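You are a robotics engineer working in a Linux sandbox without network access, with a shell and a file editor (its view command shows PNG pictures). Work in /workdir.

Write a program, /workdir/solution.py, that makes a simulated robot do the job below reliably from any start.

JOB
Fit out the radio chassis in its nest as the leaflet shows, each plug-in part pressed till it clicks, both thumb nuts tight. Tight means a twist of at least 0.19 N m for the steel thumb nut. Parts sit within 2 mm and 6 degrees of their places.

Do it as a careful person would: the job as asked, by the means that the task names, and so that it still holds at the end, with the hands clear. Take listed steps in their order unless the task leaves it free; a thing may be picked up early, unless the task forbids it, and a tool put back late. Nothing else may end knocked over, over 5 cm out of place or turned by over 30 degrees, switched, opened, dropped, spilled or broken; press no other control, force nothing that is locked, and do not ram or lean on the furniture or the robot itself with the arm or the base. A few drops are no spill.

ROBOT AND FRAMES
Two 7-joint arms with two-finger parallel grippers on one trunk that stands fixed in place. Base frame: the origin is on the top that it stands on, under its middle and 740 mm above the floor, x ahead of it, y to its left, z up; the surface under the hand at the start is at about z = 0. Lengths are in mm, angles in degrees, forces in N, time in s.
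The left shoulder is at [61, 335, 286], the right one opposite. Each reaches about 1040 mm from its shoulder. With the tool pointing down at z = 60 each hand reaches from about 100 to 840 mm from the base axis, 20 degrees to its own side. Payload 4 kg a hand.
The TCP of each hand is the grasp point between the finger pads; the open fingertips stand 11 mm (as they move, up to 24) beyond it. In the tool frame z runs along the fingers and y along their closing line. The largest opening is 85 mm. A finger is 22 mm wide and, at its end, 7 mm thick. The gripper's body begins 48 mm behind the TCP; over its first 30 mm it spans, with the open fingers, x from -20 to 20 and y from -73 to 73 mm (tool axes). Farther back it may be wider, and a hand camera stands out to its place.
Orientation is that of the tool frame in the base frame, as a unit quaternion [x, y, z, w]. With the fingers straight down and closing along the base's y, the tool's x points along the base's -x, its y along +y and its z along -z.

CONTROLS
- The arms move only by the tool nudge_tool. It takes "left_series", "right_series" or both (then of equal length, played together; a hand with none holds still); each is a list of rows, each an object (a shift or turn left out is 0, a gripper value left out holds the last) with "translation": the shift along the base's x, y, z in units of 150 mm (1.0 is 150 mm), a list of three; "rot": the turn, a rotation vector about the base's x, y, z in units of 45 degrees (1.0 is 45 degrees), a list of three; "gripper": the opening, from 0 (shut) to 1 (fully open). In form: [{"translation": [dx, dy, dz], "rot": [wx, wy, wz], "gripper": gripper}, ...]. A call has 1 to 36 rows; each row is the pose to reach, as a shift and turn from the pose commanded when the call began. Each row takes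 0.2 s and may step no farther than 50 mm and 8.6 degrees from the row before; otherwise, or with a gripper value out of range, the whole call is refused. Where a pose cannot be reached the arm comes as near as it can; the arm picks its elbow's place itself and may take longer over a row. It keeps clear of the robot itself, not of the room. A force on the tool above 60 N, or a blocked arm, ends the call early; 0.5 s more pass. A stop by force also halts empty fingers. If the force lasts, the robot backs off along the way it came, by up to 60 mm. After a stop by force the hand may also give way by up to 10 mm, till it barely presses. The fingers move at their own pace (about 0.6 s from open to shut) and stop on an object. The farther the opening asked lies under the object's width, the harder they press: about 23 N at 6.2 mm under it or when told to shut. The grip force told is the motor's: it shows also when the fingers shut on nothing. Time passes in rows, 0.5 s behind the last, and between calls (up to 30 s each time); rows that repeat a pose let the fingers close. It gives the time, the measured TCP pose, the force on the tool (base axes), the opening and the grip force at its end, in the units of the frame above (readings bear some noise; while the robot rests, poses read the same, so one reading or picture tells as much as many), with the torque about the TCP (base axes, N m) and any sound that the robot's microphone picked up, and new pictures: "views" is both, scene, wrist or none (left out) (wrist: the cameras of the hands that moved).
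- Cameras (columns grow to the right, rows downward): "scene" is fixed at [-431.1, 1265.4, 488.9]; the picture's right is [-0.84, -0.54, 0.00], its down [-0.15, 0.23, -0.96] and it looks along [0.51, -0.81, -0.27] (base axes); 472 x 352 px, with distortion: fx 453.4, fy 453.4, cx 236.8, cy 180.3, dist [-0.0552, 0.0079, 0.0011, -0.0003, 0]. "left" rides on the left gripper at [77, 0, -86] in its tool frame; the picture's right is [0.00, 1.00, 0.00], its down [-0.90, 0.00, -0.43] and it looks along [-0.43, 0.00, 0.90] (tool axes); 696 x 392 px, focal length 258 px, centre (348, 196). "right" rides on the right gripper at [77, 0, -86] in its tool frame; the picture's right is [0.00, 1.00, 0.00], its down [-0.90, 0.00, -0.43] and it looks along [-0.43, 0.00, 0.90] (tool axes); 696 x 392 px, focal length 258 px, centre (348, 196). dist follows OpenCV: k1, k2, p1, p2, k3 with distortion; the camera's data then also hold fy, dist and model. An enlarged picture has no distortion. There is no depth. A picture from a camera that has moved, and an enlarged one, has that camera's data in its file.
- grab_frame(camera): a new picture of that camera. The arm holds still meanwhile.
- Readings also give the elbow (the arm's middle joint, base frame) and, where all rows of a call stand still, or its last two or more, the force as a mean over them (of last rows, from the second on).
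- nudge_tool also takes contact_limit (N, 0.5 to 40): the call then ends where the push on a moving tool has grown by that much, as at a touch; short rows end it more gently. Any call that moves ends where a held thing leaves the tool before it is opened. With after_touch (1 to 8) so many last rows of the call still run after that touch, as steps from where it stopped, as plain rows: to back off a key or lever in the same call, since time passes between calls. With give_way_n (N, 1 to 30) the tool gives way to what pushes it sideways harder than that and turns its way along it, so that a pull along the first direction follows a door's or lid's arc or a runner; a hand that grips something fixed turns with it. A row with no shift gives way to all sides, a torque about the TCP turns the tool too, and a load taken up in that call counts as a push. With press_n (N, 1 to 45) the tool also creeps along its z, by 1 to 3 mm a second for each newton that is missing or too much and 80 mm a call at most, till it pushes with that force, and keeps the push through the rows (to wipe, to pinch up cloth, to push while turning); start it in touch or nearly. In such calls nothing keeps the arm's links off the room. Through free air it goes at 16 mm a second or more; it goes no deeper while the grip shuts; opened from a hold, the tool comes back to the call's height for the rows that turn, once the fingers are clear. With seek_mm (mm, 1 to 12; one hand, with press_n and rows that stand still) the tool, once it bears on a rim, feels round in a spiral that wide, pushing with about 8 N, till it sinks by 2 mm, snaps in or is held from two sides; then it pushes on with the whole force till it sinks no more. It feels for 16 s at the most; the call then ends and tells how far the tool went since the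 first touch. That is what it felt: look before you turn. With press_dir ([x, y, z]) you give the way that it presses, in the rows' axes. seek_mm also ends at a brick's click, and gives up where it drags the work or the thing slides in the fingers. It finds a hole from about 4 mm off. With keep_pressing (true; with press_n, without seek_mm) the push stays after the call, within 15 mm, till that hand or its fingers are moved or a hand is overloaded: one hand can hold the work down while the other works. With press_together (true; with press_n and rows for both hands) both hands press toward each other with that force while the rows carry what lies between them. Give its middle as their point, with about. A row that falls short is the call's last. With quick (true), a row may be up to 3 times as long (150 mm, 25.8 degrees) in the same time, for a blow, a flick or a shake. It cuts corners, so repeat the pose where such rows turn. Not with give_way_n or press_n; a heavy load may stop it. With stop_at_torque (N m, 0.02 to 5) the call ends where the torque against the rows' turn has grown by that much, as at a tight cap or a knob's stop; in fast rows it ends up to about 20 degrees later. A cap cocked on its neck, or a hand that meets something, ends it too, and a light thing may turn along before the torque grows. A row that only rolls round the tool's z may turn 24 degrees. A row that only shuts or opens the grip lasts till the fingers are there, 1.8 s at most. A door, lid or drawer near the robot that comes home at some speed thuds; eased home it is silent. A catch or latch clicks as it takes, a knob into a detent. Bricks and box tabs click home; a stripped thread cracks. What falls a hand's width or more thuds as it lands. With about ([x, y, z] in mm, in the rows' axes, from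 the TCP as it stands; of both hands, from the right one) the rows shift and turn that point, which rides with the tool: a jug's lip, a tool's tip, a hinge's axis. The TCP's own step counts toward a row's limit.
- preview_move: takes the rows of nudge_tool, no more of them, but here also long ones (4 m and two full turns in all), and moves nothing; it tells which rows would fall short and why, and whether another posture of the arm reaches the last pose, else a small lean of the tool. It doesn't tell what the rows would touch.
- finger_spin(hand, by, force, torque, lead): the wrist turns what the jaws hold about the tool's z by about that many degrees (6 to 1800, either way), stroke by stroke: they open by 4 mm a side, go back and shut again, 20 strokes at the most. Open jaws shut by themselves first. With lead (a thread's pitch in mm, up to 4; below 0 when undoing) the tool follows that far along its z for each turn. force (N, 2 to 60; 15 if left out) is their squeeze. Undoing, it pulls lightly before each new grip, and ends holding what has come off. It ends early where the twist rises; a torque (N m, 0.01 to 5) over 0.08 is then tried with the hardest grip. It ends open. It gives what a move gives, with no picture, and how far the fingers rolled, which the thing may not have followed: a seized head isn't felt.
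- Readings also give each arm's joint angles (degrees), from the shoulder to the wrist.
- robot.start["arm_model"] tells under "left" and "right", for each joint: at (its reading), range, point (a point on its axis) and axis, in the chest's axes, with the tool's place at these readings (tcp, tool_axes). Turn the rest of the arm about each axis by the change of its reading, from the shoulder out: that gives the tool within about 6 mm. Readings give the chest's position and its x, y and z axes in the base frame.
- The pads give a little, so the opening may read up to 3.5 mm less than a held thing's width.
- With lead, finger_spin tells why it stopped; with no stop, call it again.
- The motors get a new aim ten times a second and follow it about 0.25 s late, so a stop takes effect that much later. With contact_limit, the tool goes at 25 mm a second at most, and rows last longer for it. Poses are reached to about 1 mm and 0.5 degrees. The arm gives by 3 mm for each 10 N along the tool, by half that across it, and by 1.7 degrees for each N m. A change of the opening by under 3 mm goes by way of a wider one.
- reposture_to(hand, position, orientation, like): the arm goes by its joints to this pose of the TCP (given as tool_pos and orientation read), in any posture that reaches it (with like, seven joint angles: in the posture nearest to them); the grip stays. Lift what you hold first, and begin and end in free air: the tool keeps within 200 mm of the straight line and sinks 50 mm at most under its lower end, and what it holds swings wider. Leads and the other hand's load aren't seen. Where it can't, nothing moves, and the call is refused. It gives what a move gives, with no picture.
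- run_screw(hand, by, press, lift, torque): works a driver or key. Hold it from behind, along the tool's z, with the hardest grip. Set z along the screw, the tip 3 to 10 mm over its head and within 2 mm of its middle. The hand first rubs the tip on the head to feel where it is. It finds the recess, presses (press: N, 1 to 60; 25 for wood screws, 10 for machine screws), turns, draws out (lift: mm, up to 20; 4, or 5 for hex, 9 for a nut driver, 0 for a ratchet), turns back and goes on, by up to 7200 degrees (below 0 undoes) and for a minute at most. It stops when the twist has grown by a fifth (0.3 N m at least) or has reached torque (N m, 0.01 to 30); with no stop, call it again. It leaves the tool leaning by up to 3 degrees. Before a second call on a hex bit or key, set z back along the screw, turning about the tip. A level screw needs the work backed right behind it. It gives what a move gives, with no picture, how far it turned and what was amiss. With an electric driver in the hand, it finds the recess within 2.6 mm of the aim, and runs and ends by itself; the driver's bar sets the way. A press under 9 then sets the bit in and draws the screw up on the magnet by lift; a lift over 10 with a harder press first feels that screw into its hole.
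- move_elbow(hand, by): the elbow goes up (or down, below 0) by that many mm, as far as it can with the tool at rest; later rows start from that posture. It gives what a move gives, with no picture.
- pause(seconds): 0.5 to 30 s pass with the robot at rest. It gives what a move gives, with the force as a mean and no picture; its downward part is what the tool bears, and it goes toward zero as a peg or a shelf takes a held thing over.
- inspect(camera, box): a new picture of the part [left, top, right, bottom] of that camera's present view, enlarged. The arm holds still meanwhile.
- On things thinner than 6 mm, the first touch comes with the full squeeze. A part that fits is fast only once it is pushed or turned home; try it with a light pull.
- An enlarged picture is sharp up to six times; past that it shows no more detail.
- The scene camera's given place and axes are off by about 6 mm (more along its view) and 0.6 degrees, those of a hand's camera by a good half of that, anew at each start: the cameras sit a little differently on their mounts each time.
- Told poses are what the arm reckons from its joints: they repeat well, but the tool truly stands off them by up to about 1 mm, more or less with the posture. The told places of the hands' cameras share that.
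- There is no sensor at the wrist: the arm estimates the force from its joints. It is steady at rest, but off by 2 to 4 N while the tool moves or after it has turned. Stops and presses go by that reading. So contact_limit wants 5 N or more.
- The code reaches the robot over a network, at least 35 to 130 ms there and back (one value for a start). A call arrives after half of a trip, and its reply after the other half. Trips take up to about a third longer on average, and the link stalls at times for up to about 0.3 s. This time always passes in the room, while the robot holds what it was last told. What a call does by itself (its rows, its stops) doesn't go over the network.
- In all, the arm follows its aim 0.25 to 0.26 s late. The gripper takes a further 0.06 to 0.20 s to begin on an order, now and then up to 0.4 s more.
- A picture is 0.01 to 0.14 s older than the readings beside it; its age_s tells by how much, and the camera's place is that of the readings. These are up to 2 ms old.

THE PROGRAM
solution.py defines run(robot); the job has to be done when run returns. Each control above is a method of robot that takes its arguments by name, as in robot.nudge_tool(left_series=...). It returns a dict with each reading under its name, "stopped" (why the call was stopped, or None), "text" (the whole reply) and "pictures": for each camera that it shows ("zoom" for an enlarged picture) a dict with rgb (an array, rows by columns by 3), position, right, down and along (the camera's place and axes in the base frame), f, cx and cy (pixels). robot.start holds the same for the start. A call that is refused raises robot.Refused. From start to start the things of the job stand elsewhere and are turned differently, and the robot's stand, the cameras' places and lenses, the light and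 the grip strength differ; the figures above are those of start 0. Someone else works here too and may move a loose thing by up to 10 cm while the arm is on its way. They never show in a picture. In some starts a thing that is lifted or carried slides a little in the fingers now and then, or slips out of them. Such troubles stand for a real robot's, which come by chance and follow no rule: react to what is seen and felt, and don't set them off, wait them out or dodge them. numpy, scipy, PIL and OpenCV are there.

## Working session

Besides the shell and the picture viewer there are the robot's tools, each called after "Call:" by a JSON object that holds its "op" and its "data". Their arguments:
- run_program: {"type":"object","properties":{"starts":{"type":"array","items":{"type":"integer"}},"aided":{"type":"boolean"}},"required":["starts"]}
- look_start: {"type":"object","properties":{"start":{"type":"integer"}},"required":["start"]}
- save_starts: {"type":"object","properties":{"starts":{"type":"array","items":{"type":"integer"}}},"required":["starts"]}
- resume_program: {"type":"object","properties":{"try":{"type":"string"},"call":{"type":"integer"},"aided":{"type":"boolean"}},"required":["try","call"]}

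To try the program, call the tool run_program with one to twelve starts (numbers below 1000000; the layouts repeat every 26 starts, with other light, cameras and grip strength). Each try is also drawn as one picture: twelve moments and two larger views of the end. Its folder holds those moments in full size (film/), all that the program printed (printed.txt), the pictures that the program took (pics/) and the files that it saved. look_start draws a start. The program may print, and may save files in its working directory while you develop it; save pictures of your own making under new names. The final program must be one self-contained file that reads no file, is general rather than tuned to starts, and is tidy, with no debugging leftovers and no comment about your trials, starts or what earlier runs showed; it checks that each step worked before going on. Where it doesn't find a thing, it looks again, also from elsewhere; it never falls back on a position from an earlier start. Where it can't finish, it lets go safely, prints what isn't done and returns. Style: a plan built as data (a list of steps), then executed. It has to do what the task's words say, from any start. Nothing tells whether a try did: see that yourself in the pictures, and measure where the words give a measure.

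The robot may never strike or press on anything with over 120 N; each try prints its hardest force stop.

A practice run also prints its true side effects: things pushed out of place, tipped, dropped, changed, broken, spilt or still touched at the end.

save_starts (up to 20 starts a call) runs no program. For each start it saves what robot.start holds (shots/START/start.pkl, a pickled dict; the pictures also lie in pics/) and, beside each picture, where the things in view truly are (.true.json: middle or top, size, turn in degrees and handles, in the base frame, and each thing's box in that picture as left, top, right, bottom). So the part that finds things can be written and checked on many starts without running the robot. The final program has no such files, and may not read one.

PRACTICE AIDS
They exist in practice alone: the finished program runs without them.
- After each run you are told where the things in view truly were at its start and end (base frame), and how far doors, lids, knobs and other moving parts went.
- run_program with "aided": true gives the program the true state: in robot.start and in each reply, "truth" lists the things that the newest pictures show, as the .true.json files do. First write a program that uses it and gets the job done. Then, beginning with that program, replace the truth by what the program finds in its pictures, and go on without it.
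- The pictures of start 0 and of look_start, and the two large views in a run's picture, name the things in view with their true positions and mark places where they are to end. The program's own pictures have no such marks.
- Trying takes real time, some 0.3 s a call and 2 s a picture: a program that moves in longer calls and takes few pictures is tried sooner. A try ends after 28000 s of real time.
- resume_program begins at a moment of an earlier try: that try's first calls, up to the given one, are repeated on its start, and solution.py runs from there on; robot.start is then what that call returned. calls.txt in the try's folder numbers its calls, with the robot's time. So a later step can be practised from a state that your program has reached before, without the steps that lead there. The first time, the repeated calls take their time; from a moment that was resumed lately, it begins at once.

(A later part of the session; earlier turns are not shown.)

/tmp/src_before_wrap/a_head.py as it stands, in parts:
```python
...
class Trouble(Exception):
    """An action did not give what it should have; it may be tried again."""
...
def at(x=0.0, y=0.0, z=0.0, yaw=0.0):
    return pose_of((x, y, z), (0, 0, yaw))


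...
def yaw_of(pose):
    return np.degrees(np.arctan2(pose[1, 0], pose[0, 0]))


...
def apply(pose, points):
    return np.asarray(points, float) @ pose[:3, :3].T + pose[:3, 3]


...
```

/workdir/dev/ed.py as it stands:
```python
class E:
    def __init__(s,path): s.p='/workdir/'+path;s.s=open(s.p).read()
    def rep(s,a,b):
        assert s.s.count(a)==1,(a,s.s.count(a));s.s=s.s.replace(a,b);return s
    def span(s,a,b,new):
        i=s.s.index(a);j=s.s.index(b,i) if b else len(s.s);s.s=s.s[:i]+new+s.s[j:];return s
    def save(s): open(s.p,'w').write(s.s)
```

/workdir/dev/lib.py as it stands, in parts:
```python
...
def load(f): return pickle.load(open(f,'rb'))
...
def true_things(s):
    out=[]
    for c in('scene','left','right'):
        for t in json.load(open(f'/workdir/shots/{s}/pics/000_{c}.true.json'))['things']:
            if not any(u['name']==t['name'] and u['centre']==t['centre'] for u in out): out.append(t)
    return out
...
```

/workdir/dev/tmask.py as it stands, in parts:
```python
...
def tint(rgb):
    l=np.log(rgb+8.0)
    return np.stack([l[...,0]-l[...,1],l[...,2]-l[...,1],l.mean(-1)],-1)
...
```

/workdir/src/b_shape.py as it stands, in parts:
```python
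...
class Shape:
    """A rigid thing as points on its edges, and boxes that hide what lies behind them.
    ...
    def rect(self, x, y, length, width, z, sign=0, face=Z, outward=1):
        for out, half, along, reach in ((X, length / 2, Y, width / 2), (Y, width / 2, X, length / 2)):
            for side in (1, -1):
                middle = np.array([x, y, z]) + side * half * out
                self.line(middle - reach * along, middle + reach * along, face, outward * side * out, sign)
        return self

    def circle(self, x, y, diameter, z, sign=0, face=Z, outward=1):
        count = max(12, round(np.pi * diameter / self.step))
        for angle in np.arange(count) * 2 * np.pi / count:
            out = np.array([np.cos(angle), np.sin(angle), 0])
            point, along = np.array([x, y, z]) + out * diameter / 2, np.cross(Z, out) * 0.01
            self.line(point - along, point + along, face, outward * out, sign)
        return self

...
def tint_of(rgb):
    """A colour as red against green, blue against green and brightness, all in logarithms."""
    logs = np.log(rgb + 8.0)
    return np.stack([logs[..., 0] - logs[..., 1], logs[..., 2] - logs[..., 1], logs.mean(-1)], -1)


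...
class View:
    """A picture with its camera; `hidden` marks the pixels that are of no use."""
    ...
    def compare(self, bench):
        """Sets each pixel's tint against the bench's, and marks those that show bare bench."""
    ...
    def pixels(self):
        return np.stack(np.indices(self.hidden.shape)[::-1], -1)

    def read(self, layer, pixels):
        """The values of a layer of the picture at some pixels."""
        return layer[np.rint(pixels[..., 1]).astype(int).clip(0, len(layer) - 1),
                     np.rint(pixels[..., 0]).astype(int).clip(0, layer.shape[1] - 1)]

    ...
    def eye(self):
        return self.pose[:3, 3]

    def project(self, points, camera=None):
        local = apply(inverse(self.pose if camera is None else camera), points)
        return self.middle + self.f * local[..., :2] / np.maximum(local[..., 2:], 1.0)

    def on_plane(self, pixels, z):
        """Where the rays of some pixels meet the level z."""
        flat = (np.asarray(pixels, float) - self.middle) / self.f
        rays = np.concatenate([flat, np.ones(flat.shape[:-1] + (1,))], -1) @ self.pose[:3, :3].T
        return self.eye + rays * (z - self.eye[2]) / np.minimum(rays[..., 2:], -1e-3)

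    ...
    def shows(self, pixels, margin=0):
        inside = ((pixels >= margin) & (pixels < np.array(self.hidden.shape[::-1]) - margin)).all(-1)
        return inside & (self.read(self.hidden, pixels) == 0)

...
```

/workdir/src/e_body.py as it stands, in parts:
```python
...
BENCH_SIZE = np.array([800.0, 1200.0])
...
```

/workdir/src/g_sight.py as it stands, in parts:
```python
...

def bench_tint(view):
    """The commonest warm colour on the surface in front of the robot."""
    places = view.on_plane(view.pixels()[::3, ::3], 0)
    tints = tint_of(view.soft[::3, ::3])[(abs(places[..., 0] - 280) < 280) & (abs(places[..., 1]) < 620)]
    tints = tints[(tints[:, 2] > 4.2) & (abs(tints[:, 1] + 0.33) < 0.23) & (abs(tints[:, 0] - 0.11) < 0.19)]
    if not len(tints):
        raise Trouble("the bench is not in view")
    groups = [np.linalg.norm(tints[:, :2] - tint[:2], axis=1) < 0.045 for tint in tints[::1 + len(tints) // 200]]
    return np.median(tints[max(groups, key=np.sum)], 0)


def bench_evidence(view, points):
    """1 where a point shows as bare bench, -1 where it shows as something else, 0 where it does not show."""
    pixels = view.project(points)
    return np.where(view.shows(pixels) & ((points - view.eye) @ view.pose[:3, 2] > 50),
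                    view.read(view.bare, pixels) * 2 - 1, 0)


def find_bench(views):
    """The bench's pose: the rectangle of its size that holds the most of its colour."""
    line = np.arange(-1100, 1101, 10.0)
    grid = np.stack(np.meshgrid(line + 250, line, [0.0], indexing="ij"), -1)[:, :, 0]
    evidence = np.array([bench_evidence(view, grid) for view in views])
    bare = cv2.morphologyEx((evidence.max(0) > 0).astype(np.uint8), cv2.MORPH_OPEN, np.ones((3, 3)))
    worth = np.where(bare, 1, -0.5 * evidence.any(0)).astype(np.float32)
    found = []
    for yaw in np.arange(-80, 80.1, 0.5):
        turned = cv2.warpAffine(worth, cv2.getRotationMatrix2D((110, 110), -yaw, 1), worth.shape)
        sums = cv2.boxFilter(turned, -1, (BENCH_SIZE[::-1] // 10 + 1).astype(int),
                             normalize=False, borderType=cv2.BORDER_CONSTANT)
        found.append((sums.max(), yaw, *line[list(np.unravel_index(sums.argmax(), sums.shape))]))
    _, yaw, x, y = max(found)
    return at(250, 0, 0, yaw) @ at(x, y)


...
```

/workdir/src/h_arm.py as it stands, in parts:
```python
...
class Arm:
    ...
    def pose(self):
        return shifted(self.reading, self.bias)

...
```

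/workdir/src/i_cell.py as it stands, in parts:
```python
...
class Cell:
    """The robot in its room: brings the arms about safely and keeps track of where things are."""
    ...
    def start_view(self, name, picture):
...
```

```bash
cd /workdir && cat > dev/w1.py <<'EOF'
from lib import *
from PIL import Image
# all start pictures known
S={}
for d in sorted(glob.glob('/workdir/runs/*_start*'))+glob.glob('/workdir/shots/*'):
    n=int(d.split('start')[-1].split('/')[-1])
    if all(os.path.exists(f'{d}/pics/000_{c}.png') for c in('scene','left','right')) and (n not in S or 'shots' in d): S[n]=d
print(len(S))
def view(d,c):
    j=json.load(open(f'{d}/pics/000_{c}.json'));j['rgb']=np.array(Image.open(f'{d}/pics/000_{c}.png').convert('RGB'));return View(j)
if __name__=='__main__':
  rows=[]
  for n,d in sorted(S.items()):
    for c in('scene','left','right'):
        v=view(d,c)
        places=v.on_plane(v.pixels()[::3,::3],0)
        t=tint_of(v.soft[::3,::3])
        t=t[(abs(places[...,0]-280)<280)&(abs(places[...,1])<620)];t=t[t[:,2]>4.0]
        g=[np.linalg.norm(t[:,:2]-x[:2],axis=1)<0.045 for x in t[::1+len(t)//200]]
        mode=np.median(t[max(g,key=np.sum)],0)
        try: b=bench_tint(v)
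        except Trouble: b=np.zeros(3)
        rows.append((n,c,*mode,*b))
        if np.abs(mode-b)[:2].max()>0.05: print(n,c,mode,b)
  A=np.array([r[2:] for r in rows]);print(np.percentile(A[:,3:],[0,1,5,25,50,75,95,99,100],axis=0))
  for r in sorted(rows,key=lambda r:-np.hypot(r[5]-.11,r[6]+.33))[:14]: print(r[:2],np.array(r[2:]))
EOF
cd dev && python3 w1.py
```

```text
139
14 left [ 0.05 -0.07  5.18] [ 0.11 -0.2   5.07]
118 scene [-0.    0.01  5.15] [ 0.06 -0.15  4.95]
118 left [0.04 0.   5.28] [ 0.1  -0.15  4.96]
144 left [ 0.01 -0.02  5.27] [ 0.07 -0.14  5.01]
170 left [ 0.04 -0.    5.19] [ 0.1  -0.15  5.01]
196 left [ 0.05 -0.05  5.03] [ 0.11 -0.17  4.91]
222 scene [ 0.1  -0.09  4.94] [ 0.16 -0.25  4.98]
222 left [ 0.06 -0.1   5.14] [ 0.12 -0.26  5.  ]
227 right [-0.06 -0.06  5.06] [-0.03 -0.11  4.82]
233 right [-0.36  0.03  5.09] [ 0.15 -0.51  4.79]
1002 left [ 0.03 -0.05  5.28] [ 0.08 -0.17  5.04]
1014 left [-0.01 -0.07  4.96] [ 0.22 -0.18  4.33]
1014 right [-0.03 -0.05  5.03] [ 0.24 -0.2   4.46]
[[-0.05 -0.51  4.33]
 [-0.02 -0.25  4.75]
 [ 0.03 -0.23  4.8 ]
 [ 0.07 -0.19  4.93]
 [ 0.08 -0.17  4.99]
 [ 0.1  -0.14  5.05]
 [ 0.13 -0.11  5.14]
 [ 0.16 -0.1   5.2 ]
 [ 0.24 -0.1   5.25]]
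(227, 'right') [-0.06 -0.06  5.06 -0.03 -0.11  4.82]
(154, 'scene') [-0.01 -0.09  5.06 -0.01 -0.1   4.95]
(3, 'left') [-0.05 -0.13  5.08 -0.05 -0.13  5.08]
(186, 'left') [ 0.   -0.1   4.79  0.   -0.1   4.8 ]
(1007, 'right') [ 0.   -0.09  5.05  0.01 -0.1   5.  ]
(192, 'right') [ 0.01 -0.08  5.21  0.02 -0.1   5.11]
(113, 'left') [ 0.02 -0.08  5.01  0.02 -0.1   4.93]
(1016, 'left') [-0.02 -0.12  5.14 -0.02 -0.12  5.14]
(21, 'scene') [-0.02 -0.13  5.03 -0.02 -0.13  5.03]
(129, 'left') [ 0.04 -0.09  4.83  0.03 -0.1   4.8 ]
(11, 'right') [ 0.03 -0.09  4.79  0.03 -0.1   4.76]
(113, 'right') [ 0.04 -0.08  4.94  0.04 -0.1   4.89]
(218, 'left') [-0.02 -0.13  5.09 -0.02 -0.13  5.09]
(196, 'right') [ 0.02 -0.1   5.05  0.02 -0.11  5.  ]
```

```bash
cd /workdir/dev && cat > w2.py <<'EOF'
from w1 import *
from PIL import ImageDraw
ns=[int(x) for x in sys.argv[1:]]
M=Image.new('RGB',(4*420,((len(ns)*3+3)//4+0)*250))
M=Image.new('RGB',(6*280,(len(ns)+1)//2*175))
for i,n in enumerate(ns):
    for k,c in enumerate(('scene','left','right')):
        im=Image.open(f'{S[n]}/pics/000_{c}.png').convert('RGB');im.thumbnail((280,175));ImageDraw.Draw(im).text((3,3),f'{n} {c}',fill=(255,0,0))
        M.paste(im,((i%2*3+k)*280,i//2*175))
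M.save('/workdir/pics/m.png')
EOF
python3 w2.py 233 1014 227 118 14 222 144 1002 3 186
```

```text
139
```

View /workdir/pics/m.png

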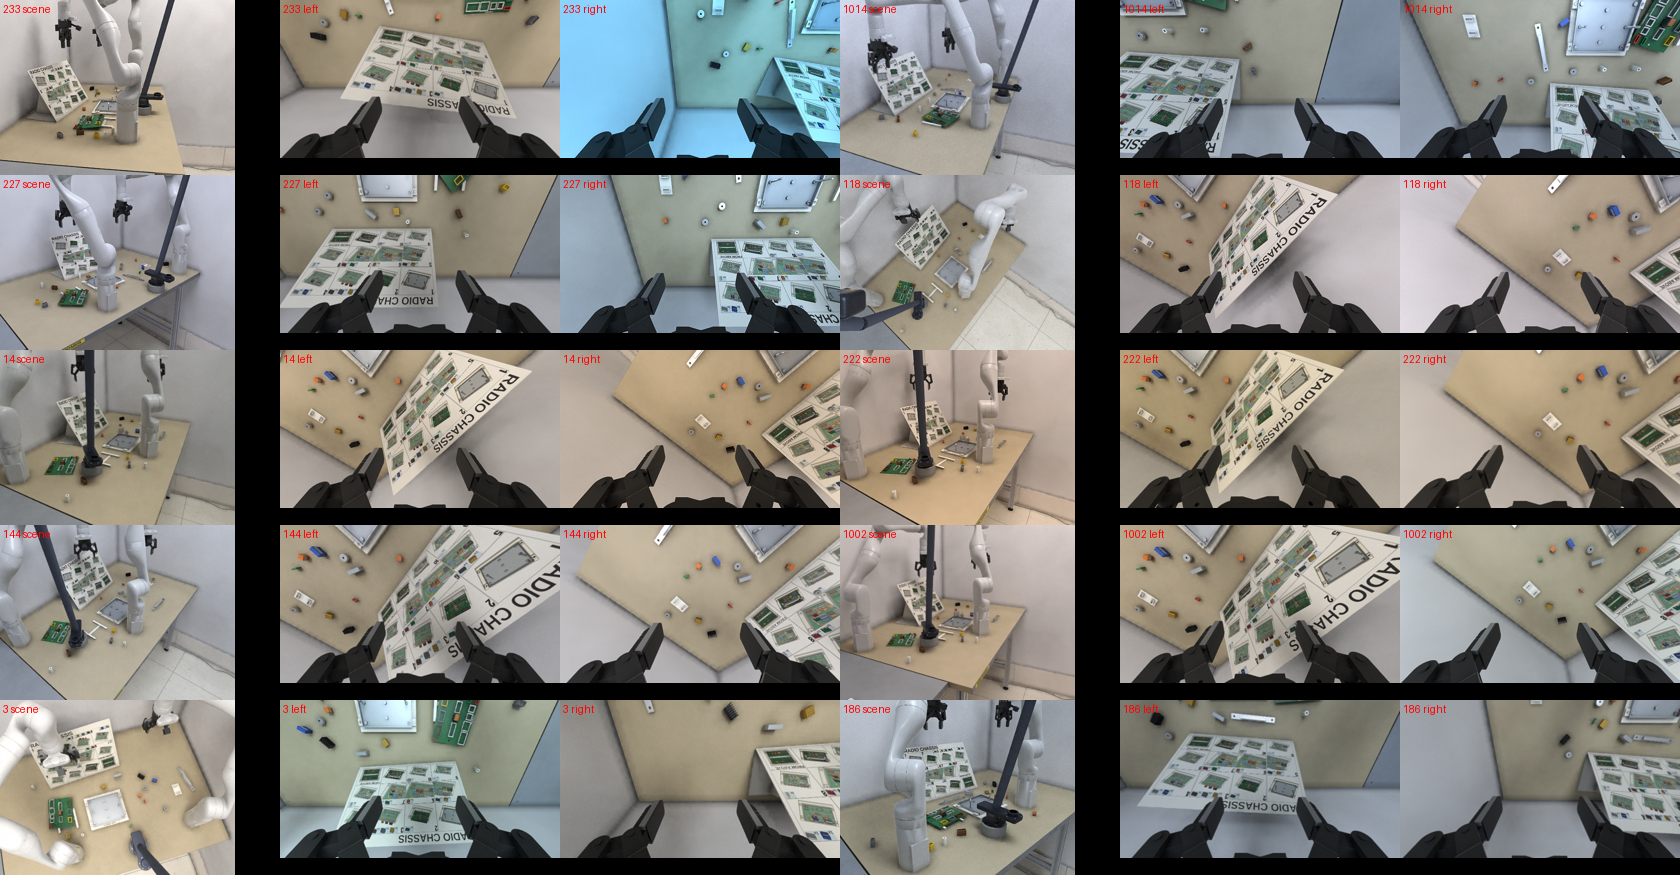

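```bash
cd /workdir && python3 - <<'EOF'
import sys
sys.path.insert(0,'dev')
from ed import E
E('src/g_sight.py').span('def bench_tint(view):','def bench_evidence','''def bench_tint(view):
    """The warmest of the common colours on the surface in front of the robot, whatever the camera's cast."""
    places = view.on_plane(view.pixels()[::3, ::3], 0)
    ahead = (abs(places[..., 0] - 280) < 280) & (abs(places[..., 1]) < 620) & (view.hidden[::3, ::3] == 0)
    tints = tint_of(view.soft[::3, ::3])[ahead]
    tints = tints[tints[:, 2] > np.median(tints[:, 2]) - 0.5]
    if not len(tints):
        raise Trouble("the bench is not in view")
    seeds = tints[::1 + len(tints) // 300]
    groups = cdist(seeds[:, :2], tints[:, :2]) < 0.04
    sizes, warmth = groups.sum(1), seeds[:, 0] - seeds[:, 1]
    warm = warmth > warmth[sizes > 0.3 * sizes.max()].max() - 0.08
    return np.median(tints[groups[(sizes * warm).argmax()]], 0)


''').save()
EOF
cd dev && cat > w3.py <<'EOF'
from w1 import *
def old(view):
    places = view.on_plane(view.pixels()[::3, ::3], 0)
    tints = tint_of(view.soft[::3, ::3])[(abs(places[..., 0] - 280) < 280) & (abs(places[..., 1]) < 620)]
    tints = tints[(tints[:, 2] > 4.2) & (abs(tints[:, 1] + 0.33) < 0.23) & (abs(tints[:, 0] - 0.11) < 0.19)]
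    groups = [np.linalg.norm(tints[:, :2] - tint[:2], axis=1) < 0.045 for tint in tints[::1 + len(tints) // 200]]
    return np.median(tints[max(groups, key=np.sum)], 0)
def thing_truth(n,d,c,v):
    # bench colour just round the true things
    f=f'{d}/pics/000_{c}.true.json'
    if not os.path.exists(f): return None
    T=tint_of(v.soft);out=[]
    for t in true_things(n):
        if t['name'] in('leaflet','green main board','hold-down bridge'): continue
        p=np.array(t['centre'])*[1,1,0]+[(30*np.cos(a),30*np.sin(a),0) for a in np.arange(8)*np.pi/4]
        px=v.project(p);ok=v.shows(px)&((p-v.eye)@v.pose[:3,2]>50)
        out+=list(v.read(T,px[ok]))
    return np.median(out,0) if len(out)>15 else None
lo=int(sys.argv[1]) if len(sys.argv)>1 else 0
rows=[]
for n,d in sorted(S.items()):
    if n<lo: continue
    for c in('scene','left','right'):
        v=view(d,c);b=bench_tint(v);o=old(v);t=thing_truth(n,d,c,v);rows.append(b)
        if np.abs(b-o)[:2].max()>0.03 or t is not None and np.abs(b-t)[:2].max()>0.04 or np.hypot(b[0]-.08,b[1]+.17)>.17: print(n,c,'new',b,'old',o,'truth',t)
print(np.percentile(rows,[0,1,5,50,95,99,100],axis=0))
EOF
python3 w3.py
```

```text
139
227 right new [-0.06 -0.06  5.06] old [-0.03 -0.11  4.82] truth None
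233 right new [-0.36  0.03  5.09] old [ 0.15 -0.51  4.79] truth [-0.36  0.03  5.07]
1014 scene new [ 0.03 -0.08  5.11] old [ 0.03 -0.11  4.93] truth [ 0.03 -0.08  4.97]
1014 left new [-0.01 -0.07  4.97] old [ 0.22 -0.18  4.33] truth [-0.01 -0.08  4.92]
1014 right new [-0.03 -0.05  5.03] old [ 0.24 -0.2   4.46] truth [-0.03 -0.05  4.98]
[[-0.36 -0.26  4.75]
 [-0.02 -0.25  4.77]
 [ 0.03 -0.23  4.82]
 [ 0.08 -0.17  4.99]
 [ 0.13 -0.11  5.15]
 [ 0.15 -0.08  5.21]
 [ 0.17  0.03  5.26]]
```

Call:
{"op": "save_starts", "data": {"starts": [1019,1020,1021,1022,1023,1024,1025,1026,1027,1028,1029,1030,1031,1032,1033,1034,1035,1036,1037,1038]}}

```text
shots/1019: start.pkl, pics/000_scene.true.json, pics/000_right.true.json, pics/000_left.true.json
shots/1020: start.pkl, pics/000_scene.true.json, pics/000_right.true.json, pics/000_left.true.json
shots/1021: start.pkl, pics/000_scene.true.json, pics/000_right.true.json, pics/000_left.true.json
shots/1022: start.pkl, pics/000_scene.true.json, pics/000_right.true.json, pics/000_left.true.json
shots/1023: start.pkl, pics/000_scene.true.json, pics/000_right.true.json, pics/000_left.true.json
shots/1024: start.pkl, pics/000_scene.true.json, pics/000_right.true.json, pics/000_left.true.json
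shots/1025: start.pkl, pics/000_scene.true.json, pics/000_right.true.json, pics/000_left.true.json
shots/1026: start.pkl, pics/000_scene.true.json, pics/000_right.true.json, pics/000_left.true.json
shots/1027: start.pkl, pics/000_scene.true.json, pics/000_right.true.json, pics/000_left.true.json
shots/1028: start.pkl, pics/000_scene.true.json, pics/000_right.true.json, pics/000_left.true.json
shots/1029: start.pkl, pics/000_scene.true.json, pics/000_right.true.json, pics/000_left.true.json
shots/1030: start.pkl, pics/000_scene.true.json, pics/000_right.true.json, pics/000_left.true.json
shots/1031: start.pkl, pics/000_scene.true.json, pics/000_right.true.json, pics/000_left.true.json
shots/1032: start.pkl, pics/000_scene.true.json, pics/000_right.true.json, pics/000_left.true.json
shots/1033: start.pkl, pics/000_scene.true.json, pics/000_right.true.json, pics/000_left.true.json
shots/1034: start.pkl, pics/000_scene.true.json, pics/000_right.true.json, pics/000_left.true.json
shots/1035: start.pkl, pics/000_scene.true.json, pics/000_right.true.json, pics/000_left.true.json
shots/1036: start.pkl, pics/000_scene.true.json, pics/000_right.true.json, pics/000_left.true.json
shots/1037: start.pkl, pics/000_scene.true.json, pics/000_right.true.json, pics/000_left.true.json
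shots/1038: start.pkl, pics/000_scene.true.json, pics/000_right.true.json, pics/000_left.true.json
```

Call:
{"op": "save_starts", "data": {"starts": [1039,1040,1041,1042,1043,1044,1045,1046,1047,1048,1049,1050,1051,1052,1053,1054,1055,1056,1057,1058]}}

```text
shots/1039: start.pkl, pics/000_scene.true.json, pics/000_right.true.json, pics/000_left.true.json
shots/1040: start.pkl, pics/000_scene.true.json, pics/000_right.true.json, pics/000_left.true.json
shots/1041: start.pkl, pics/000_scene.true.json, pics/000_right.true.json, pics/000_left.true.json
shots/1042: start.pkl, pics/000_scene.true.json, pics/000_right.true.json, pics/000_left.true.json
shots/1043: start.pkl, pics/000_scene.true.json, pics/000_right.true.json, pics/000_left.true.json
shots/1044: start.pkl, pics/000_scene.true.json, pics/000_right.true.json, pics/000_left.true.json
shots/1045: start.pkl, pics/000_scene.true.json, pics/000_right.true.json, pics/000_left.true.json
shots/1046: start.pkl, pics/000_scene.true.json, pics/000_right.true.json, pics/000_left.true.json
shots/1047: start.pkl, pics/000_scene.true.json, pics/000_right.true.json, pics/000_left.true.json
shots/1048: start.pkl, pics/000_scene.true.json, pics/000_right.true.json, pics/000_left.true.json
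shots/1049: start.pkl, pics/000_scene.true.json, pics/000_right.true.json, pics/000_left.true.json
shots/1050: start.pkl, pics/000_scene.true.json, pics/000_right.true.json, pics/000_left.true.json
shots/1051: start.pkl, pics/000_scene.true.json, pics/000_right.true.json, pics/000_left.true.json
shots/1052: start.pkl, pics/000_scene.true.json, pics/000_right.true.json, pics/000_left.true.json
shots/1053: start.pkl, pics/000_scene.true.json, pics/000_right.true.json, pics/000_left.true.json
shots/1054: start.pkl, pics/000_scene.true.json, pics/000_right.true.json, pics/000_left.true.json
shots/1055: start.pkl, pics/000_scene.true.json, pics/000_right.true.json, pics/000_left.true.json
shots/1056: start.pkl, pics/000_scene.true.json, pics/000_right.true.json, pics/000_left.true.json
shots/1057: start.pkl, pics/000_scene.true.json, pics/000_right.true.json, pics/000_left.true.json
shots/1058: start.pkl, pics/000_scene.true.json, pics/000_right.true.json, pics/000_left.true.json
```

Call:
{"op": "save_starts", "data": {"starts": [1059,1060,1061,1062,1063,1064,1065,1066,1067,1068,1069,1070,1071,1072,1073,1074,1075,1076,1077,1078]}}

```text
shots/1059: start.pkl, pics/000_scene.true.json, pics/000_right.true.json, pics/000_left.true.json
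shots/1060: start.pkl, pics/000_scene.true.json, pics/000_right.true.json, pics/000_left.true.json
shots/1061: start.pkl, pics/000_scene.true.json, pics/000_right.true.json, pics/000_left.true.json
shots/1062: start.pkl, pics/000_scene.true.json, pics/000_right.true.json, pics/000_left.true.json
shots/1063: start.pkl, pics/000_scene.true.json, pics/000_right.true.json, pics/000_left.true.json
shots/1064: start.pkl, pics/000_scene.true.json, pics/000_right.true.json, pics/000_left.true.json
shots/1065: start.pkl, pics/000_scene.true.json, pics/000_right.true.json, pics/000_left.true.json
shots/1066: start.pkl, pics/000_scene.true.json, pics/000_right.true.json, pics/000_left.true.json
shots/1067: start.pkl, pics/000_scene.true.json, pics/000_right.true.json, pics/000_left.true.json
shots/1068: start.pkl, pics/000_scene.true.json, pics/000_right.true.json, pics/000_left.true.json
shots/1069: start.pkl, pics/000_scene.true.json, pics/000_right.true.json, pics/000_left.true.json
shots/1070: start.pkl, pics/000_scene.true.json, pics/000_right.true.json, pics/000_left.true.json
shots/1071: start.pkl, pics/000_scene.true.json, pics/000_right.true.json, pics/000_left.true.json
shots/1072: start.pkl, pics/000_scene.true.json, pics/000_right.true.json, pics/000_left.true.json
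shots/1073: start.pkl, pics/000_scene.true.json, pics/000_right.true.json, pics/000_left.true.json
shots/1074: start.pkl, pics/000_scene.true.json, pics/000_right.true.json, pics/000_left.true.json
shots/1075: start.pkl, pics/000_scene.true.json, pics/000_right.true.json, pics/000_left.true.json
shots/1076: start.pkl, pics/000_scene.true.json, pics/000_right.true.json, pics/000_left.true.json
shots/1077: start.pkl, pics/000_scene.true.json, pics/000_right.true.json, pics/000_left.true.json
shots/1078: start.pkl, pics/000_scene.true.json, pics/000_right.true.json, pics/000_left.true.json
```

Call:
{"op": "save_starts", "data": {"starts": [1079,1080,1081,1082,1083,1084,1085,1086,1087,1088,1089,1090,1091,1092,1093,1094,1095,1096,1097,1098]}}

```text
shots/1079: start.pkl, pics/000_scene.true.json, pics/000_right.true.json, pics/000_left.true.json
shots/1080: start.pkl, pics/000_scene.true.json, pics/000_right.true.json, pics/000_left.true.json
shots/1081: start.pkl, pics/000_scene.true.json, pics/000_right.true.json, pics/000_left.true.json
shots/1082: start.pkl, pics/000_scene.true.json, pics/000_right.true.json, pics/000_left.true.json
shots/1083: start.pkl, pics/000_scene.true.json, pics/000_right.true.json, pics/000_left.true.json
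shots/1084: start.pkl, pics/000_scene.true.json, pics/000_right.true.json, pics/000_left.true.json
shots/1085: start.pkl, pics/000_scene.true.json, pics/000_right.true.json, pics/000_left.true.json
shots/1086: start.pkl, pics/000_scene.true.json, pics/000_right.true.json, pics/000_left.true.json
shots/1087: start.pkl, pics/000_scene.true.json, pics/000_right.true.json, pics/000_left.true.json
shots/1088: start.pkl, pics/000_scene.true.json, pics/000_right.true.json, pics/000_left.true.json
shots/1089: start.pkl, pics/000_scene.true.json, pics/000_right.true.json, pics/000_left.true.json
shots/1090: start.pkl, pics/000_scene.true.json, pics/000_right.true.json, pics/000_left.true.json
shots/1091: start.pkl, pics/000_scene.true.json, pics/000_right.true.json, pics/000_left.true.json
shots/1092: start.pkl, pics/000_scene.true.json, pics/000_right.true.json, pics/000_left.true.json
shots/1093: start.pkl, pics/000_scene.true.json, pics/000_right.true.json, pics/000_left.true.json
shots/1094: start.pkl, pics/000_scene.true.json, pics/000_right.true.json, pics/000_left.true.json
shots/1095: start.pkl, pics/000_scene.true.json, pics/000_right.true.json, pics/000_left.true.json
shots/1096: start.pkl, pics/000_scene.true.json, pics/000_right.true.json, pics/000_left.true.json
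shots/1097: start.pkl, pics/000_scene.true.json, pics/000_right.true.json, pics/000_left.true.json
shots/1098: start.pkl, pics/000_scene.true.json, pics/000_right.true.json, pics/000_left.true.json
```

Call:
{"op": "save_starts", "data": {"starts": [1099,1100,1101,1102,1103,1104,1105,1106,1107,1108,1109,1110,1111,1112,1113,1114,1115,1116,1117,1118]}}

```text
shots/1099: start.pkl, pics/000_scene.true.json, pics/000_right.true.json, pics/000_left.true.json
shots/1100: start.pkl, pics/000_scene.true.json, pics/000_right.true.json, pics/000_left.true.json
shots/1101: start.pkl, pics/000_scene.true.json, pics/000_right.true.json, pics/000_left.true.json
shots/1102: start.pkl, pics/000_scene.true.json, pics/000_right.true.json, pics/000_left.true.json
shots/1103: start.pkl, pics/000_scene.true.json, pics/000_right.true.json, pics/000_left.true.json
shots/1104: start.pkl, pics/000_scene.true.json, pics/000_right.true.json, pics/000_left.true.json
shots/1105: start.pkl, pics/000_scene.true.json, pics/000_right.true.json, pics/000_left.true.json
shots/1106: start.pkl, pics/000_scene.true.json, pics/000_right.true.json, pics/000_left.true.json
shots/1107: start.pkl, pics/000_scene.true.json, pics/000_right.true.json, pics/000_left.true.json
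shots/1108: start.pkl, pics/000_scene.true.json, pics/000_right.true.json, pics/000_left.true.json
shots/1109: start.pkl, pics/000_scene.true.json, pics/000_right.true.json, pics/000_left.true.json
shots/1110: start.pkl, pics/000_scene.true.json, pics/000_right.true.json, pics/000_left.true.json
shots/1111: start.pkl, pics/000_scene.true.json, pics/000_right.true.json, pics/000_left.true.json
shots/1112: start.pkl, pics/000_scene.true.json, pics/000_right.true.json, pics/000_left.true.json
shots/1113: start.pkl, pics/000_scene.true.json, pics/000_right.true.json, pics/000_left.true.json
shots/1114: start.pkl, pics/000_scene.true.json, pics/000_right.true.json, pics/000_left.true.json
shots/1115: start.pkl, pics/000_scene.true.json, pics/000_right.true.json, pics/000_left.true.json
shots/1116: start.pkl, pics/000_scene.true.json, pics/000_right.true.json, pics/000_left.true.json
shots/1117: start.pkl, pics/000_scene.true.json, pics/000_right.true.json, pics/000_left.true.json
shots/1118: start.pkl, pics/000_scene.true.json, pics/000_right.true.json, pics/000_left.true.json
```

```bash
cd /workdir/dev && python3 w3.py 1019 && cat > w4.py <<'EOF'
from w1 import *
rows=[]
for n,d in sorted(S.items()):
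    for c in('left','right'):
        v=view(d,c);b=bench_tint(v);v.compare(b)
        g=v.rgb.mean(2);m=cv2.erode(v.bare.astype(np.uint8),np.ones((7,7)))>0
        noise=np.std((g-cv2.GaussianBlur(g,(0,0),1.5))[m])
        sharp=np.percentile(np.abs(cv2.Laplacian(g,cv2.CV_32F)),99.5)/np.percentile(np.hypot(cv2.Sobel(g,cv2.CV_32F,1,0),cv2.Sobel(g,cv2.CV_32F,0,1)),99.5)
        clip=(v.rgb.max(2)>=254).mean()
        dark=v.rgb[370:,20:60].mean()
        rows.append((n,c=='right',*b,noise,sharp,clip,dark))
A=np.array(rows);np.set_printoptions(precision=3)
print(np.percentile(A[:,2:],[0,1,5,50,95,99,100],axis=0))
for k,name in enumerate('red blue bright noise sharp clip dark'.split()):
    o=np.argsort(A[:,2+k]);print(name,'low',[(int(A[i,0]),int(A[i,1])) for i in o[:4]],'high',[(int(A[i,0]),int(A[i,1])) for i in o[-4:]])
EOF
python3 w4.py
```

```text
239
1042 right new [-0.01 -0.06  5.07] old [ 0.04 -0.23  4.51] truth [-0.01 -0.06  5.08]
1061 right new [-0.06 -0.05  4.84] old [ 0.06 -0.53  4.83] truth None
1093 scene new [-0.06 -0.04  5.01] old [-0.03 -0.14  4.75] truth [-0.06 -0.04  4.84]
[[-0.06 -0.26  4.72]
 [-0.02 -0.25  4.79]
 [ 0.01 -0.23  4.84]
 [ 0.08 -0.16  4.99]
 [ 0.13 -0.11  5.16]
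 [ 0.16 -0.09  5.24]
 [ 0.19 -0.04  5.29]]
239
[[ -0.358  -0.261   4.718   0.634   0.106   0.     29.282]
 [ -0.022  -0.248   4.768   0.698   0.115   0.     33.216]
 [  0.023  -0.227   4.821   0.756   0.125   0.     38.228]
 [  0.079  -0.166   4.983   1.281   0.216   0.     89.168]
 [  0.132  -0.109   5.13    2.082   0.414   0.011 161.037]
 [  0.156  -0.07    5.196   2.192   0.47    0.041 185.073]
 [  0.177   0.029   5.244   2.325   0.559   0.168 221.509]]
red low [(233, 1), (227, 1), (1061, 1), (3, 0)] high [(226, 1), (148, 1), (1030, 0), (1035, 0)]
blue low [(222, 0), (1116, 1), (108, 1), (148, 1)] high [(227, 1), (1061, 1), (1014, 1), (233, 1)]
bright low [(1082, 1), (9, 1), (114, 1), (153, 0)] high [(192, 1), (120, 1), (1067, 0), (184, 0)]
noise low [(1012, 1), (28, 1), (222, 1), (1054, 1)] high [(195, 0), (1105, 1), (1102, 1), (165, 1)]
sharp low [(1054, 1), (1035, 1), (1, 1), (1062, 0)] high [(1054, 0), (1110, 1), (1106, 0), (120, 0)]
clip low [(0, 0), (17, 0), (1116, 1), (18, 0)] high [(148, 1), (1068, 1), (1067, 0), (233, 1)]
dark low [(196, 0), (1040, 0), (1088, 1), (1010, 0)] high [(235, 0), (1077, 0), (149, 0), (118, 1)]
```

```bash
cd /workdir/dev && cat > w5.py <<'EOF'
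from lib import *
class R:
    class Refused(Exception): pass
part=int(sys.argv[1])
ns=sorted(int(d.split('/')[-1]) for d in glob.glob('/workdir/shots/*'))
out=[]
for n in [n for n in ns if n>=233][part::2]:
    r=R();r.start=load(f'/workdir/shots/{n}/start.pkl');t0=time.process_time()
    c=Cell(r);L=[t for t in true_things(n) if t['name']=='leaflet']
    lp=c.room.leaflet;mid=apply(lp,(0,0,133))
    e=(mid-L[0]['centre'])[:2] if L else np.zeros(2)
    out.append((n,*c.room.bench[:2,3],yaw_of(c.room.bench),*lp[:2,3],yaw_of(lp),*e,time.process_time()-t0))
pickle.dump(out,open(f'/tmp/w5_{part}.pkl','wb'))
EOF
(OMP_NUM_THREADS=1 python3 w5.py 0 & OMP_NUM_THREADS=1 python3 w5.py 1; wait); python3 - <<'EOF'
import pickle,numpy as np
np.set_printoptions(precision=1,suppress=True,linewidth=170)
A=np.array(pickle.load(open('/tmp/w5_0.pkl','rb'))+pickle.load(open('/tmp/w5_1.pkl','rb')))
print(len(A),np.percentile(A[:,7:],[0,5,50,95,100],axis=0))
for l in range(26):
    B=A[A[:,0]%26==l];d=B[:,1:7]-np.median(B[:,1:7],0)
    for b,x in zip(B,d):
        if (np.abs(x)>[25,40,3,20,20,5]).any(): print(int(b[0]),l,x,b[7:])
EOF
```

```text
120 [[ -3.3 -11.5   1.9]
 [ -2.   -5.1   1.9]
 [  0.    0.    2.1]
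 [  6.2   3.8   2.8]
 [  9.5   8.8   3.6]]
1050 10 [  -2.6 -119.7    1.4    1.6   12.4    0.3] [1.2 7.7 1.9]
1003 15 [-31.3  37.8  -6.9  -2.9   0.3   0.3] [0. 0. 2.]
1030 16 [ 54.6 -58.9  -0.5   0.   -1.5   0. ] [0.  0.  1.9]
1005 17 [-27.    6.8  -0.2  -1.1   3.4   0.2] [2.7 1.7 2. ]
1086 20 [ 21.1 -69.2   1.    3.9   2.   -0.8] [7.5 2.9 2.2]
1037 23 [-28.5  19.1  -0.6  -3.6   0.   -0.2] [-1.7 -1.   1.9]
1090 24 [  0.  -51.5  -0.3   0.    1.7   0. ] [0.  0.  2.1]
```

```bash
cd /workdir/dev && cat > w6.py <<'EOF'
from lib import *
class R:
    class Refused(Exception): pass
A=np.array(pickle.load(open('/tmp/w5_0.pkl','rb'))+pickle.load(open('/tmp/w5_1.pkl','rb')))
rows=[]
for n in map(int,sys.argv[1:]):
    r=R();r.start=load(f'/workdir/shots/{n}/start.pkl')
    c=Cell(r);views=[c.start_view(k,p) for k,p in r.start['pictures'].items()]
    m=np.median(A[A[:,0]%26==n%26][:,1:4],0);row=[]
    for v in views:
        im=v.rgb[:,:,::-1].astype(np.uint8).copy();im[v.bare&(v.hidden==0)]=im[v.bare&(v.hidden==0)]*.6+(0,100,0);im[v.hidden>0]//=2
        for pose,col in((c.room.bench,(0,0,255)),(at(m[0],m[1],0,m[2]),(255,0,0))):
            P=apply(pose,Shape(6.0).rect(0,0,*BENCH_SIZE,0).rows[:,:3]);P=P[(P-v.eye)@v.pose[:3,2]>50]
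            for p in v.project(P): cv2.circle(im,tuple(np.rint(p).astype(int).clip(-9999,9999)),1,col,-1)
        im=cv2.resize(im,None,fx=250/len(im),fy=250/len(im),interpolation=cv2.INTER_AREA);cv2.putText(im,str(n),(4,16),0,.6,(0,0,255),2);row.append(im)
    rows.append(np.hstack(row))
w=max(r.shape[1] for r in rows)
cv2.imwrite('/workdir/pics/m.png',np.vstack([np.pad(r,((0,0),(0,w-r.shape[1]),(0,0))) for r in rows]))
EOF
python3 w6.py 1050 1003 1030 1086 1090
```

```text
(no output)
```

View /workdir/pics/m.png

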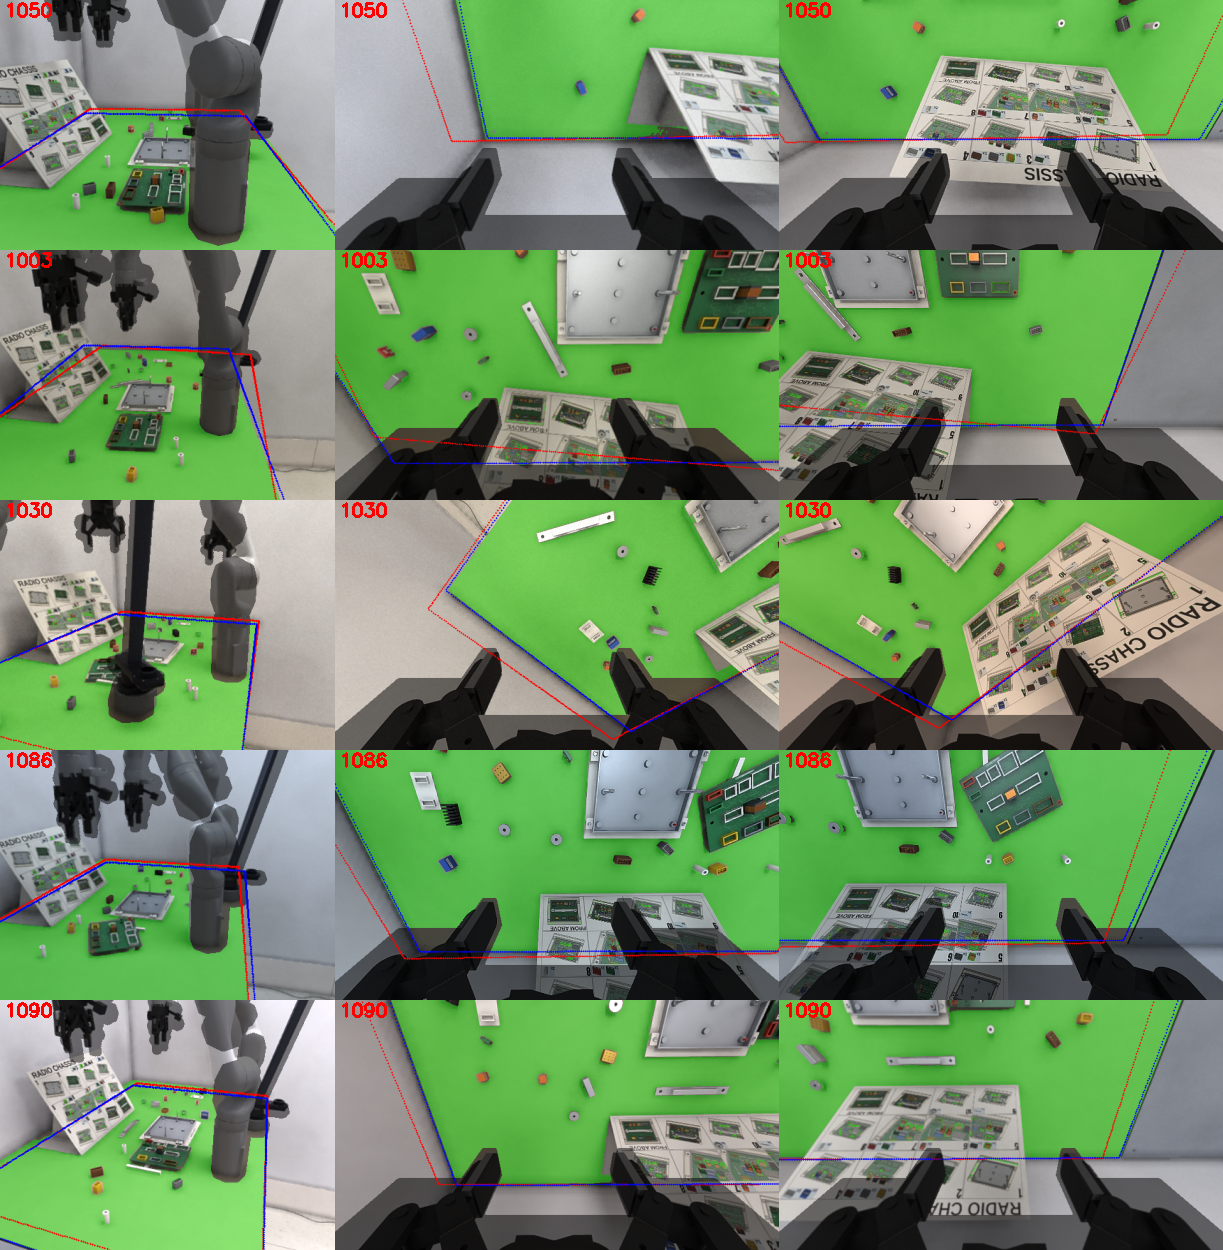

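```bash
cd /workdir && python3 - <<'EOF'
import sys
sys.path.insert(0,'dev')
from ed import E
E('src/g_sight.py').span('''    """The bench's pose: the rectangle''','''    found = []''','''    """The bench's pose: the rectangle of its size that holds the most of its colour; near, steep views count most."""
    line = np.arange(-1100, 1101, 10.0)
    grid = np.stack(np.meshgrid(line + 250, line, [0.0], indexing="ij"), -1)[:, :, 0]
    weights = [np.minimum(1, 1500 * view.eye[2] / ((grid - view.eye) ** 2).sum(-1)) for view in views]
    evidence = np.float32([bench_evidence(view, grid) for view in views] * np.array(weights))
    bare = cv2.morphologyEx(evidence.max(0).clip(0, 1), cv2.MORPH_OPEN, np.ones((3, 3)))
    worth = bare + 0.4 * evidence.min(0).clip(-1, 0)
''').save()
EOF
sed -n '/^def find_bench/,/^def on_bench/p' src/g_sight.py; cd dev; cp /tmp/w5_0.pkl /tmp/w5old_0.pkl; cp /tmp/w5_1.pkl /tmp/w5old_1.pkl; sed -i 's/if n>=233/if n>=0/' w5.py; (OMP_NUM_THREADS=1 python3 w5.py 0 & sleep 2; OMP_NUM_THREADS=1 python3 w5.py 1; wait); cat > w5b.py <<'EOF'
import pickle,numpy as np
np.set_printoptions(precision=1,suppress=True,linewidth=170)
A=np.array(pickle.load(open('/tmp/w5_0.pkl','rb'))+pickle.load(open('/tmp/w5_1.pkl','rb')))
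O=np.array(pickle.load(open('/tmp/w5old_0.pkl','rb'))+pickle.load(open('/tmp/w5old_1.pkl','rb')))
print(len(A),np.percentile(A[:,7:],[0,5,50,95,100],axis=0))
D=[]
for l in range(26):
    B=A[A[:,0]%26==l];m=np.median(B[:,1:7],0);d=B[:,1:7]-m;D+=list(d)
    mo=np.median(O[O[:,0]%26==l][:,1:7],0)
    if (np.abs(mo-m)>[12,12,1,10,10,3]).any(): print('layout',l,m,mo)
    for b,x in zip(B,d):
        if (np.abs(x)>[18,18,2,20,20,5]).any(): print(int(b[0]),l,x,b[7:])
print(np.percentile(np.abs(D),[50,90,99],axis=0))
EOF
python3 w5b.py
```

```text
def find_bench(views):
    """The bench's pose: the rectangle of its size that holds the most of its colour; near, steep views count most."""
    line = np.arange(-1100, 1101, 10.0)
    grid = np.stack(np.meshgrid(line + 250, line, [0.0], indexing="ij"), -1)[:, :, 0]
    weights = [np.minimum(1, 1500 * view.eye[2] / ((grid - view.eye) ** 2).sum(-1)) for view in views]
    evidence = np.float32([bench_evidence(view, grid) for view in views] * np.array(weights))
    bare = cv2.morphologyEx(evidence.max(0).clip(0, 1), cv2.MORPH_OPEN, np.ones((3, 3)))
    worth = bare + 0.4 * evidence.min(0).clip(-1, 0)
    found = []
    for yaw in np.arange(-80, 80.1, 0.5):
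        turned = cv2.warpAffine(worth, cv2.getRotationMatrix2D((110, 110), -yaw, 1), worth.shape)
        sums = cv2.boxFilter(turned, -1, (BENCH_SIZE[::-1] // 10 + 1).astype(int),
                             normalize=False, borderType=cv2.BORDER_CONSTANT)
        found.append((sums.max(), yaw, *line[list(np.unravel_index(sums.argmax(), sums.shape))]))
    _, yaw, x, y = max(found)
    return at(250, 0, 0, yaw) @ at(x, y)


def on_bench(bench, points, inset=0.0):
153 [[ -3.2 -11.5   1.8]
 [ -2.   -5.    1.9]
 [  0.    0.    2.1]
 [  6.    3.9   2.7]
 [  9.5   8.8   3.4]]
53 1 [-18.1   1.5  -0.4  -0.9   0.    0.3] [0.  0.  2.1]
5 5 [-18.   10.5   0.5  -1.1  12.6  -0.2] [0.  0.  2.2]
11 11 [  4.4 -19.   -1.    0.    2.3   0.4] [0.  0.  2.4]
1051 11 [-22.3   0.    0.   -1.2  -0.    0. ] [1.9 0.3 2.3]
layout 12 [252.2 -37.7  -0.1 514.2  17.  -92.7] [237.  -36.1  -0.1 514.2  17.5 -92.7]
1003 15 [-31.4  38.2  -6.8  -2.8   0.4   0.2] [0.  0.  2.1]
1005 17 [-21.3   8.7  -0.2  -0.5   3.5   0.2] [2.7 1.7 2.6]
1110 18 [20.1 -7.6  0.3  0.9 -8.5  0.2] [0.  0.  2.2]
1060 20 [-22.5   1.1  -0.8  -2.7  -0.1   0.3] [0. 0. 2.]
1086 20 [18.5 10.1  0.8  3.8  1.9 -0.8] [7.5 2.9 2.2]
1037 23 [-24.2   0.4  -0.6  -3.6   0.5  -0.2] [-1.7 -1.   1.8]
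[[ 5.   3.4  0.2  1.3  1.6  0.2]
 [15.1 11.4  0.6  3.9  5.5  0.7]
 [23.3 18.2  1.5  6.2 11.7  1.7]]
```

```bash
cd /workdir/dev && cat > w7.py <<'EOF'
from lib import *
class R:
    class Refused(Exception): pass
A=np.array(pickle.load(open('/tmp/w5_0.pkl','rb'))+pickle.load(open('/tmp/w5_1.pkl','rb')))
ims=[]
for n in map(int,sys.argv[1:]):
    r=R();r.start=load(f'/workdir/shots/{n}/start.pkl')
    c=Cell(r);views=[c.start_view(k,p) for k,p in r.start['pictures'].items()]
    m=np.median(A[A[:,0]%26==n%26][:,1:4],0)
    line = np.arange(-1100, 1101, 10.0)
    grid = np.stack(np.meshgrid(line + 250, line, [0.0], indexing="ij"), -1)[:, :, 0]
    weights = [np.minimum(1, 1500 * view.eye[2] / ((grid - view.eye) ** 2).sum(-1)) for view in views]
    evidence = np.float32([bench_evidence(view, grid) for view in views] * np.array(weights))
    bare = cv2.morphologyEx(evidence.max(0).clip(0, 1), cv2.MORPH_OPEN, np.ones((3, 3)))
    worth = bare + 0.4 * evidence.min(0).clip(-1, 0)
    im=cv2.resize(np.repeat((128+127*worth)[...,None],3,2).astype(np.uint8),None,fx=2.5,fy=2.5,interpolation=0)
    raw=find_bench(views);print(raw[:2,3],yaw_of(raw),c.room.bench[:2,3],yaw_of(c.room.bench),m)
    for pose,col in((raw,(0,255,0)),(c.room.bench,(0,0,255)),(at(m[0],m[1],0,m[2]),(255,0,0))):
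        P=apply(pose,Shape(12.0).rect(0,0,*BENCH_SIZE,0).rows[:,:3])
        for p in P: cv2.circle(im,(int((p[1]+1105)/4),int((p[0]-250+1105)/4)),1,col,-1)
    ims.append(im)
cv2.imwrite('/workdir/pics/m.png',np.hstack(ims))
EOF
python3 w7.py 1003 1037 1060
```

```text
[314.08 193.63] -7.0 [314.84 198.06] -6.772256632033903 [346.22 159.84  -0.01]
[273.13 119.44] -1.5000000000000002 [265.83 113.01] -0.6260837221133929 [290.02 112.56  -0.03]
[330. 160.] 0.0 [321.54 161.72] -0.7620934640491154 [344.   160.6    0.01]
```

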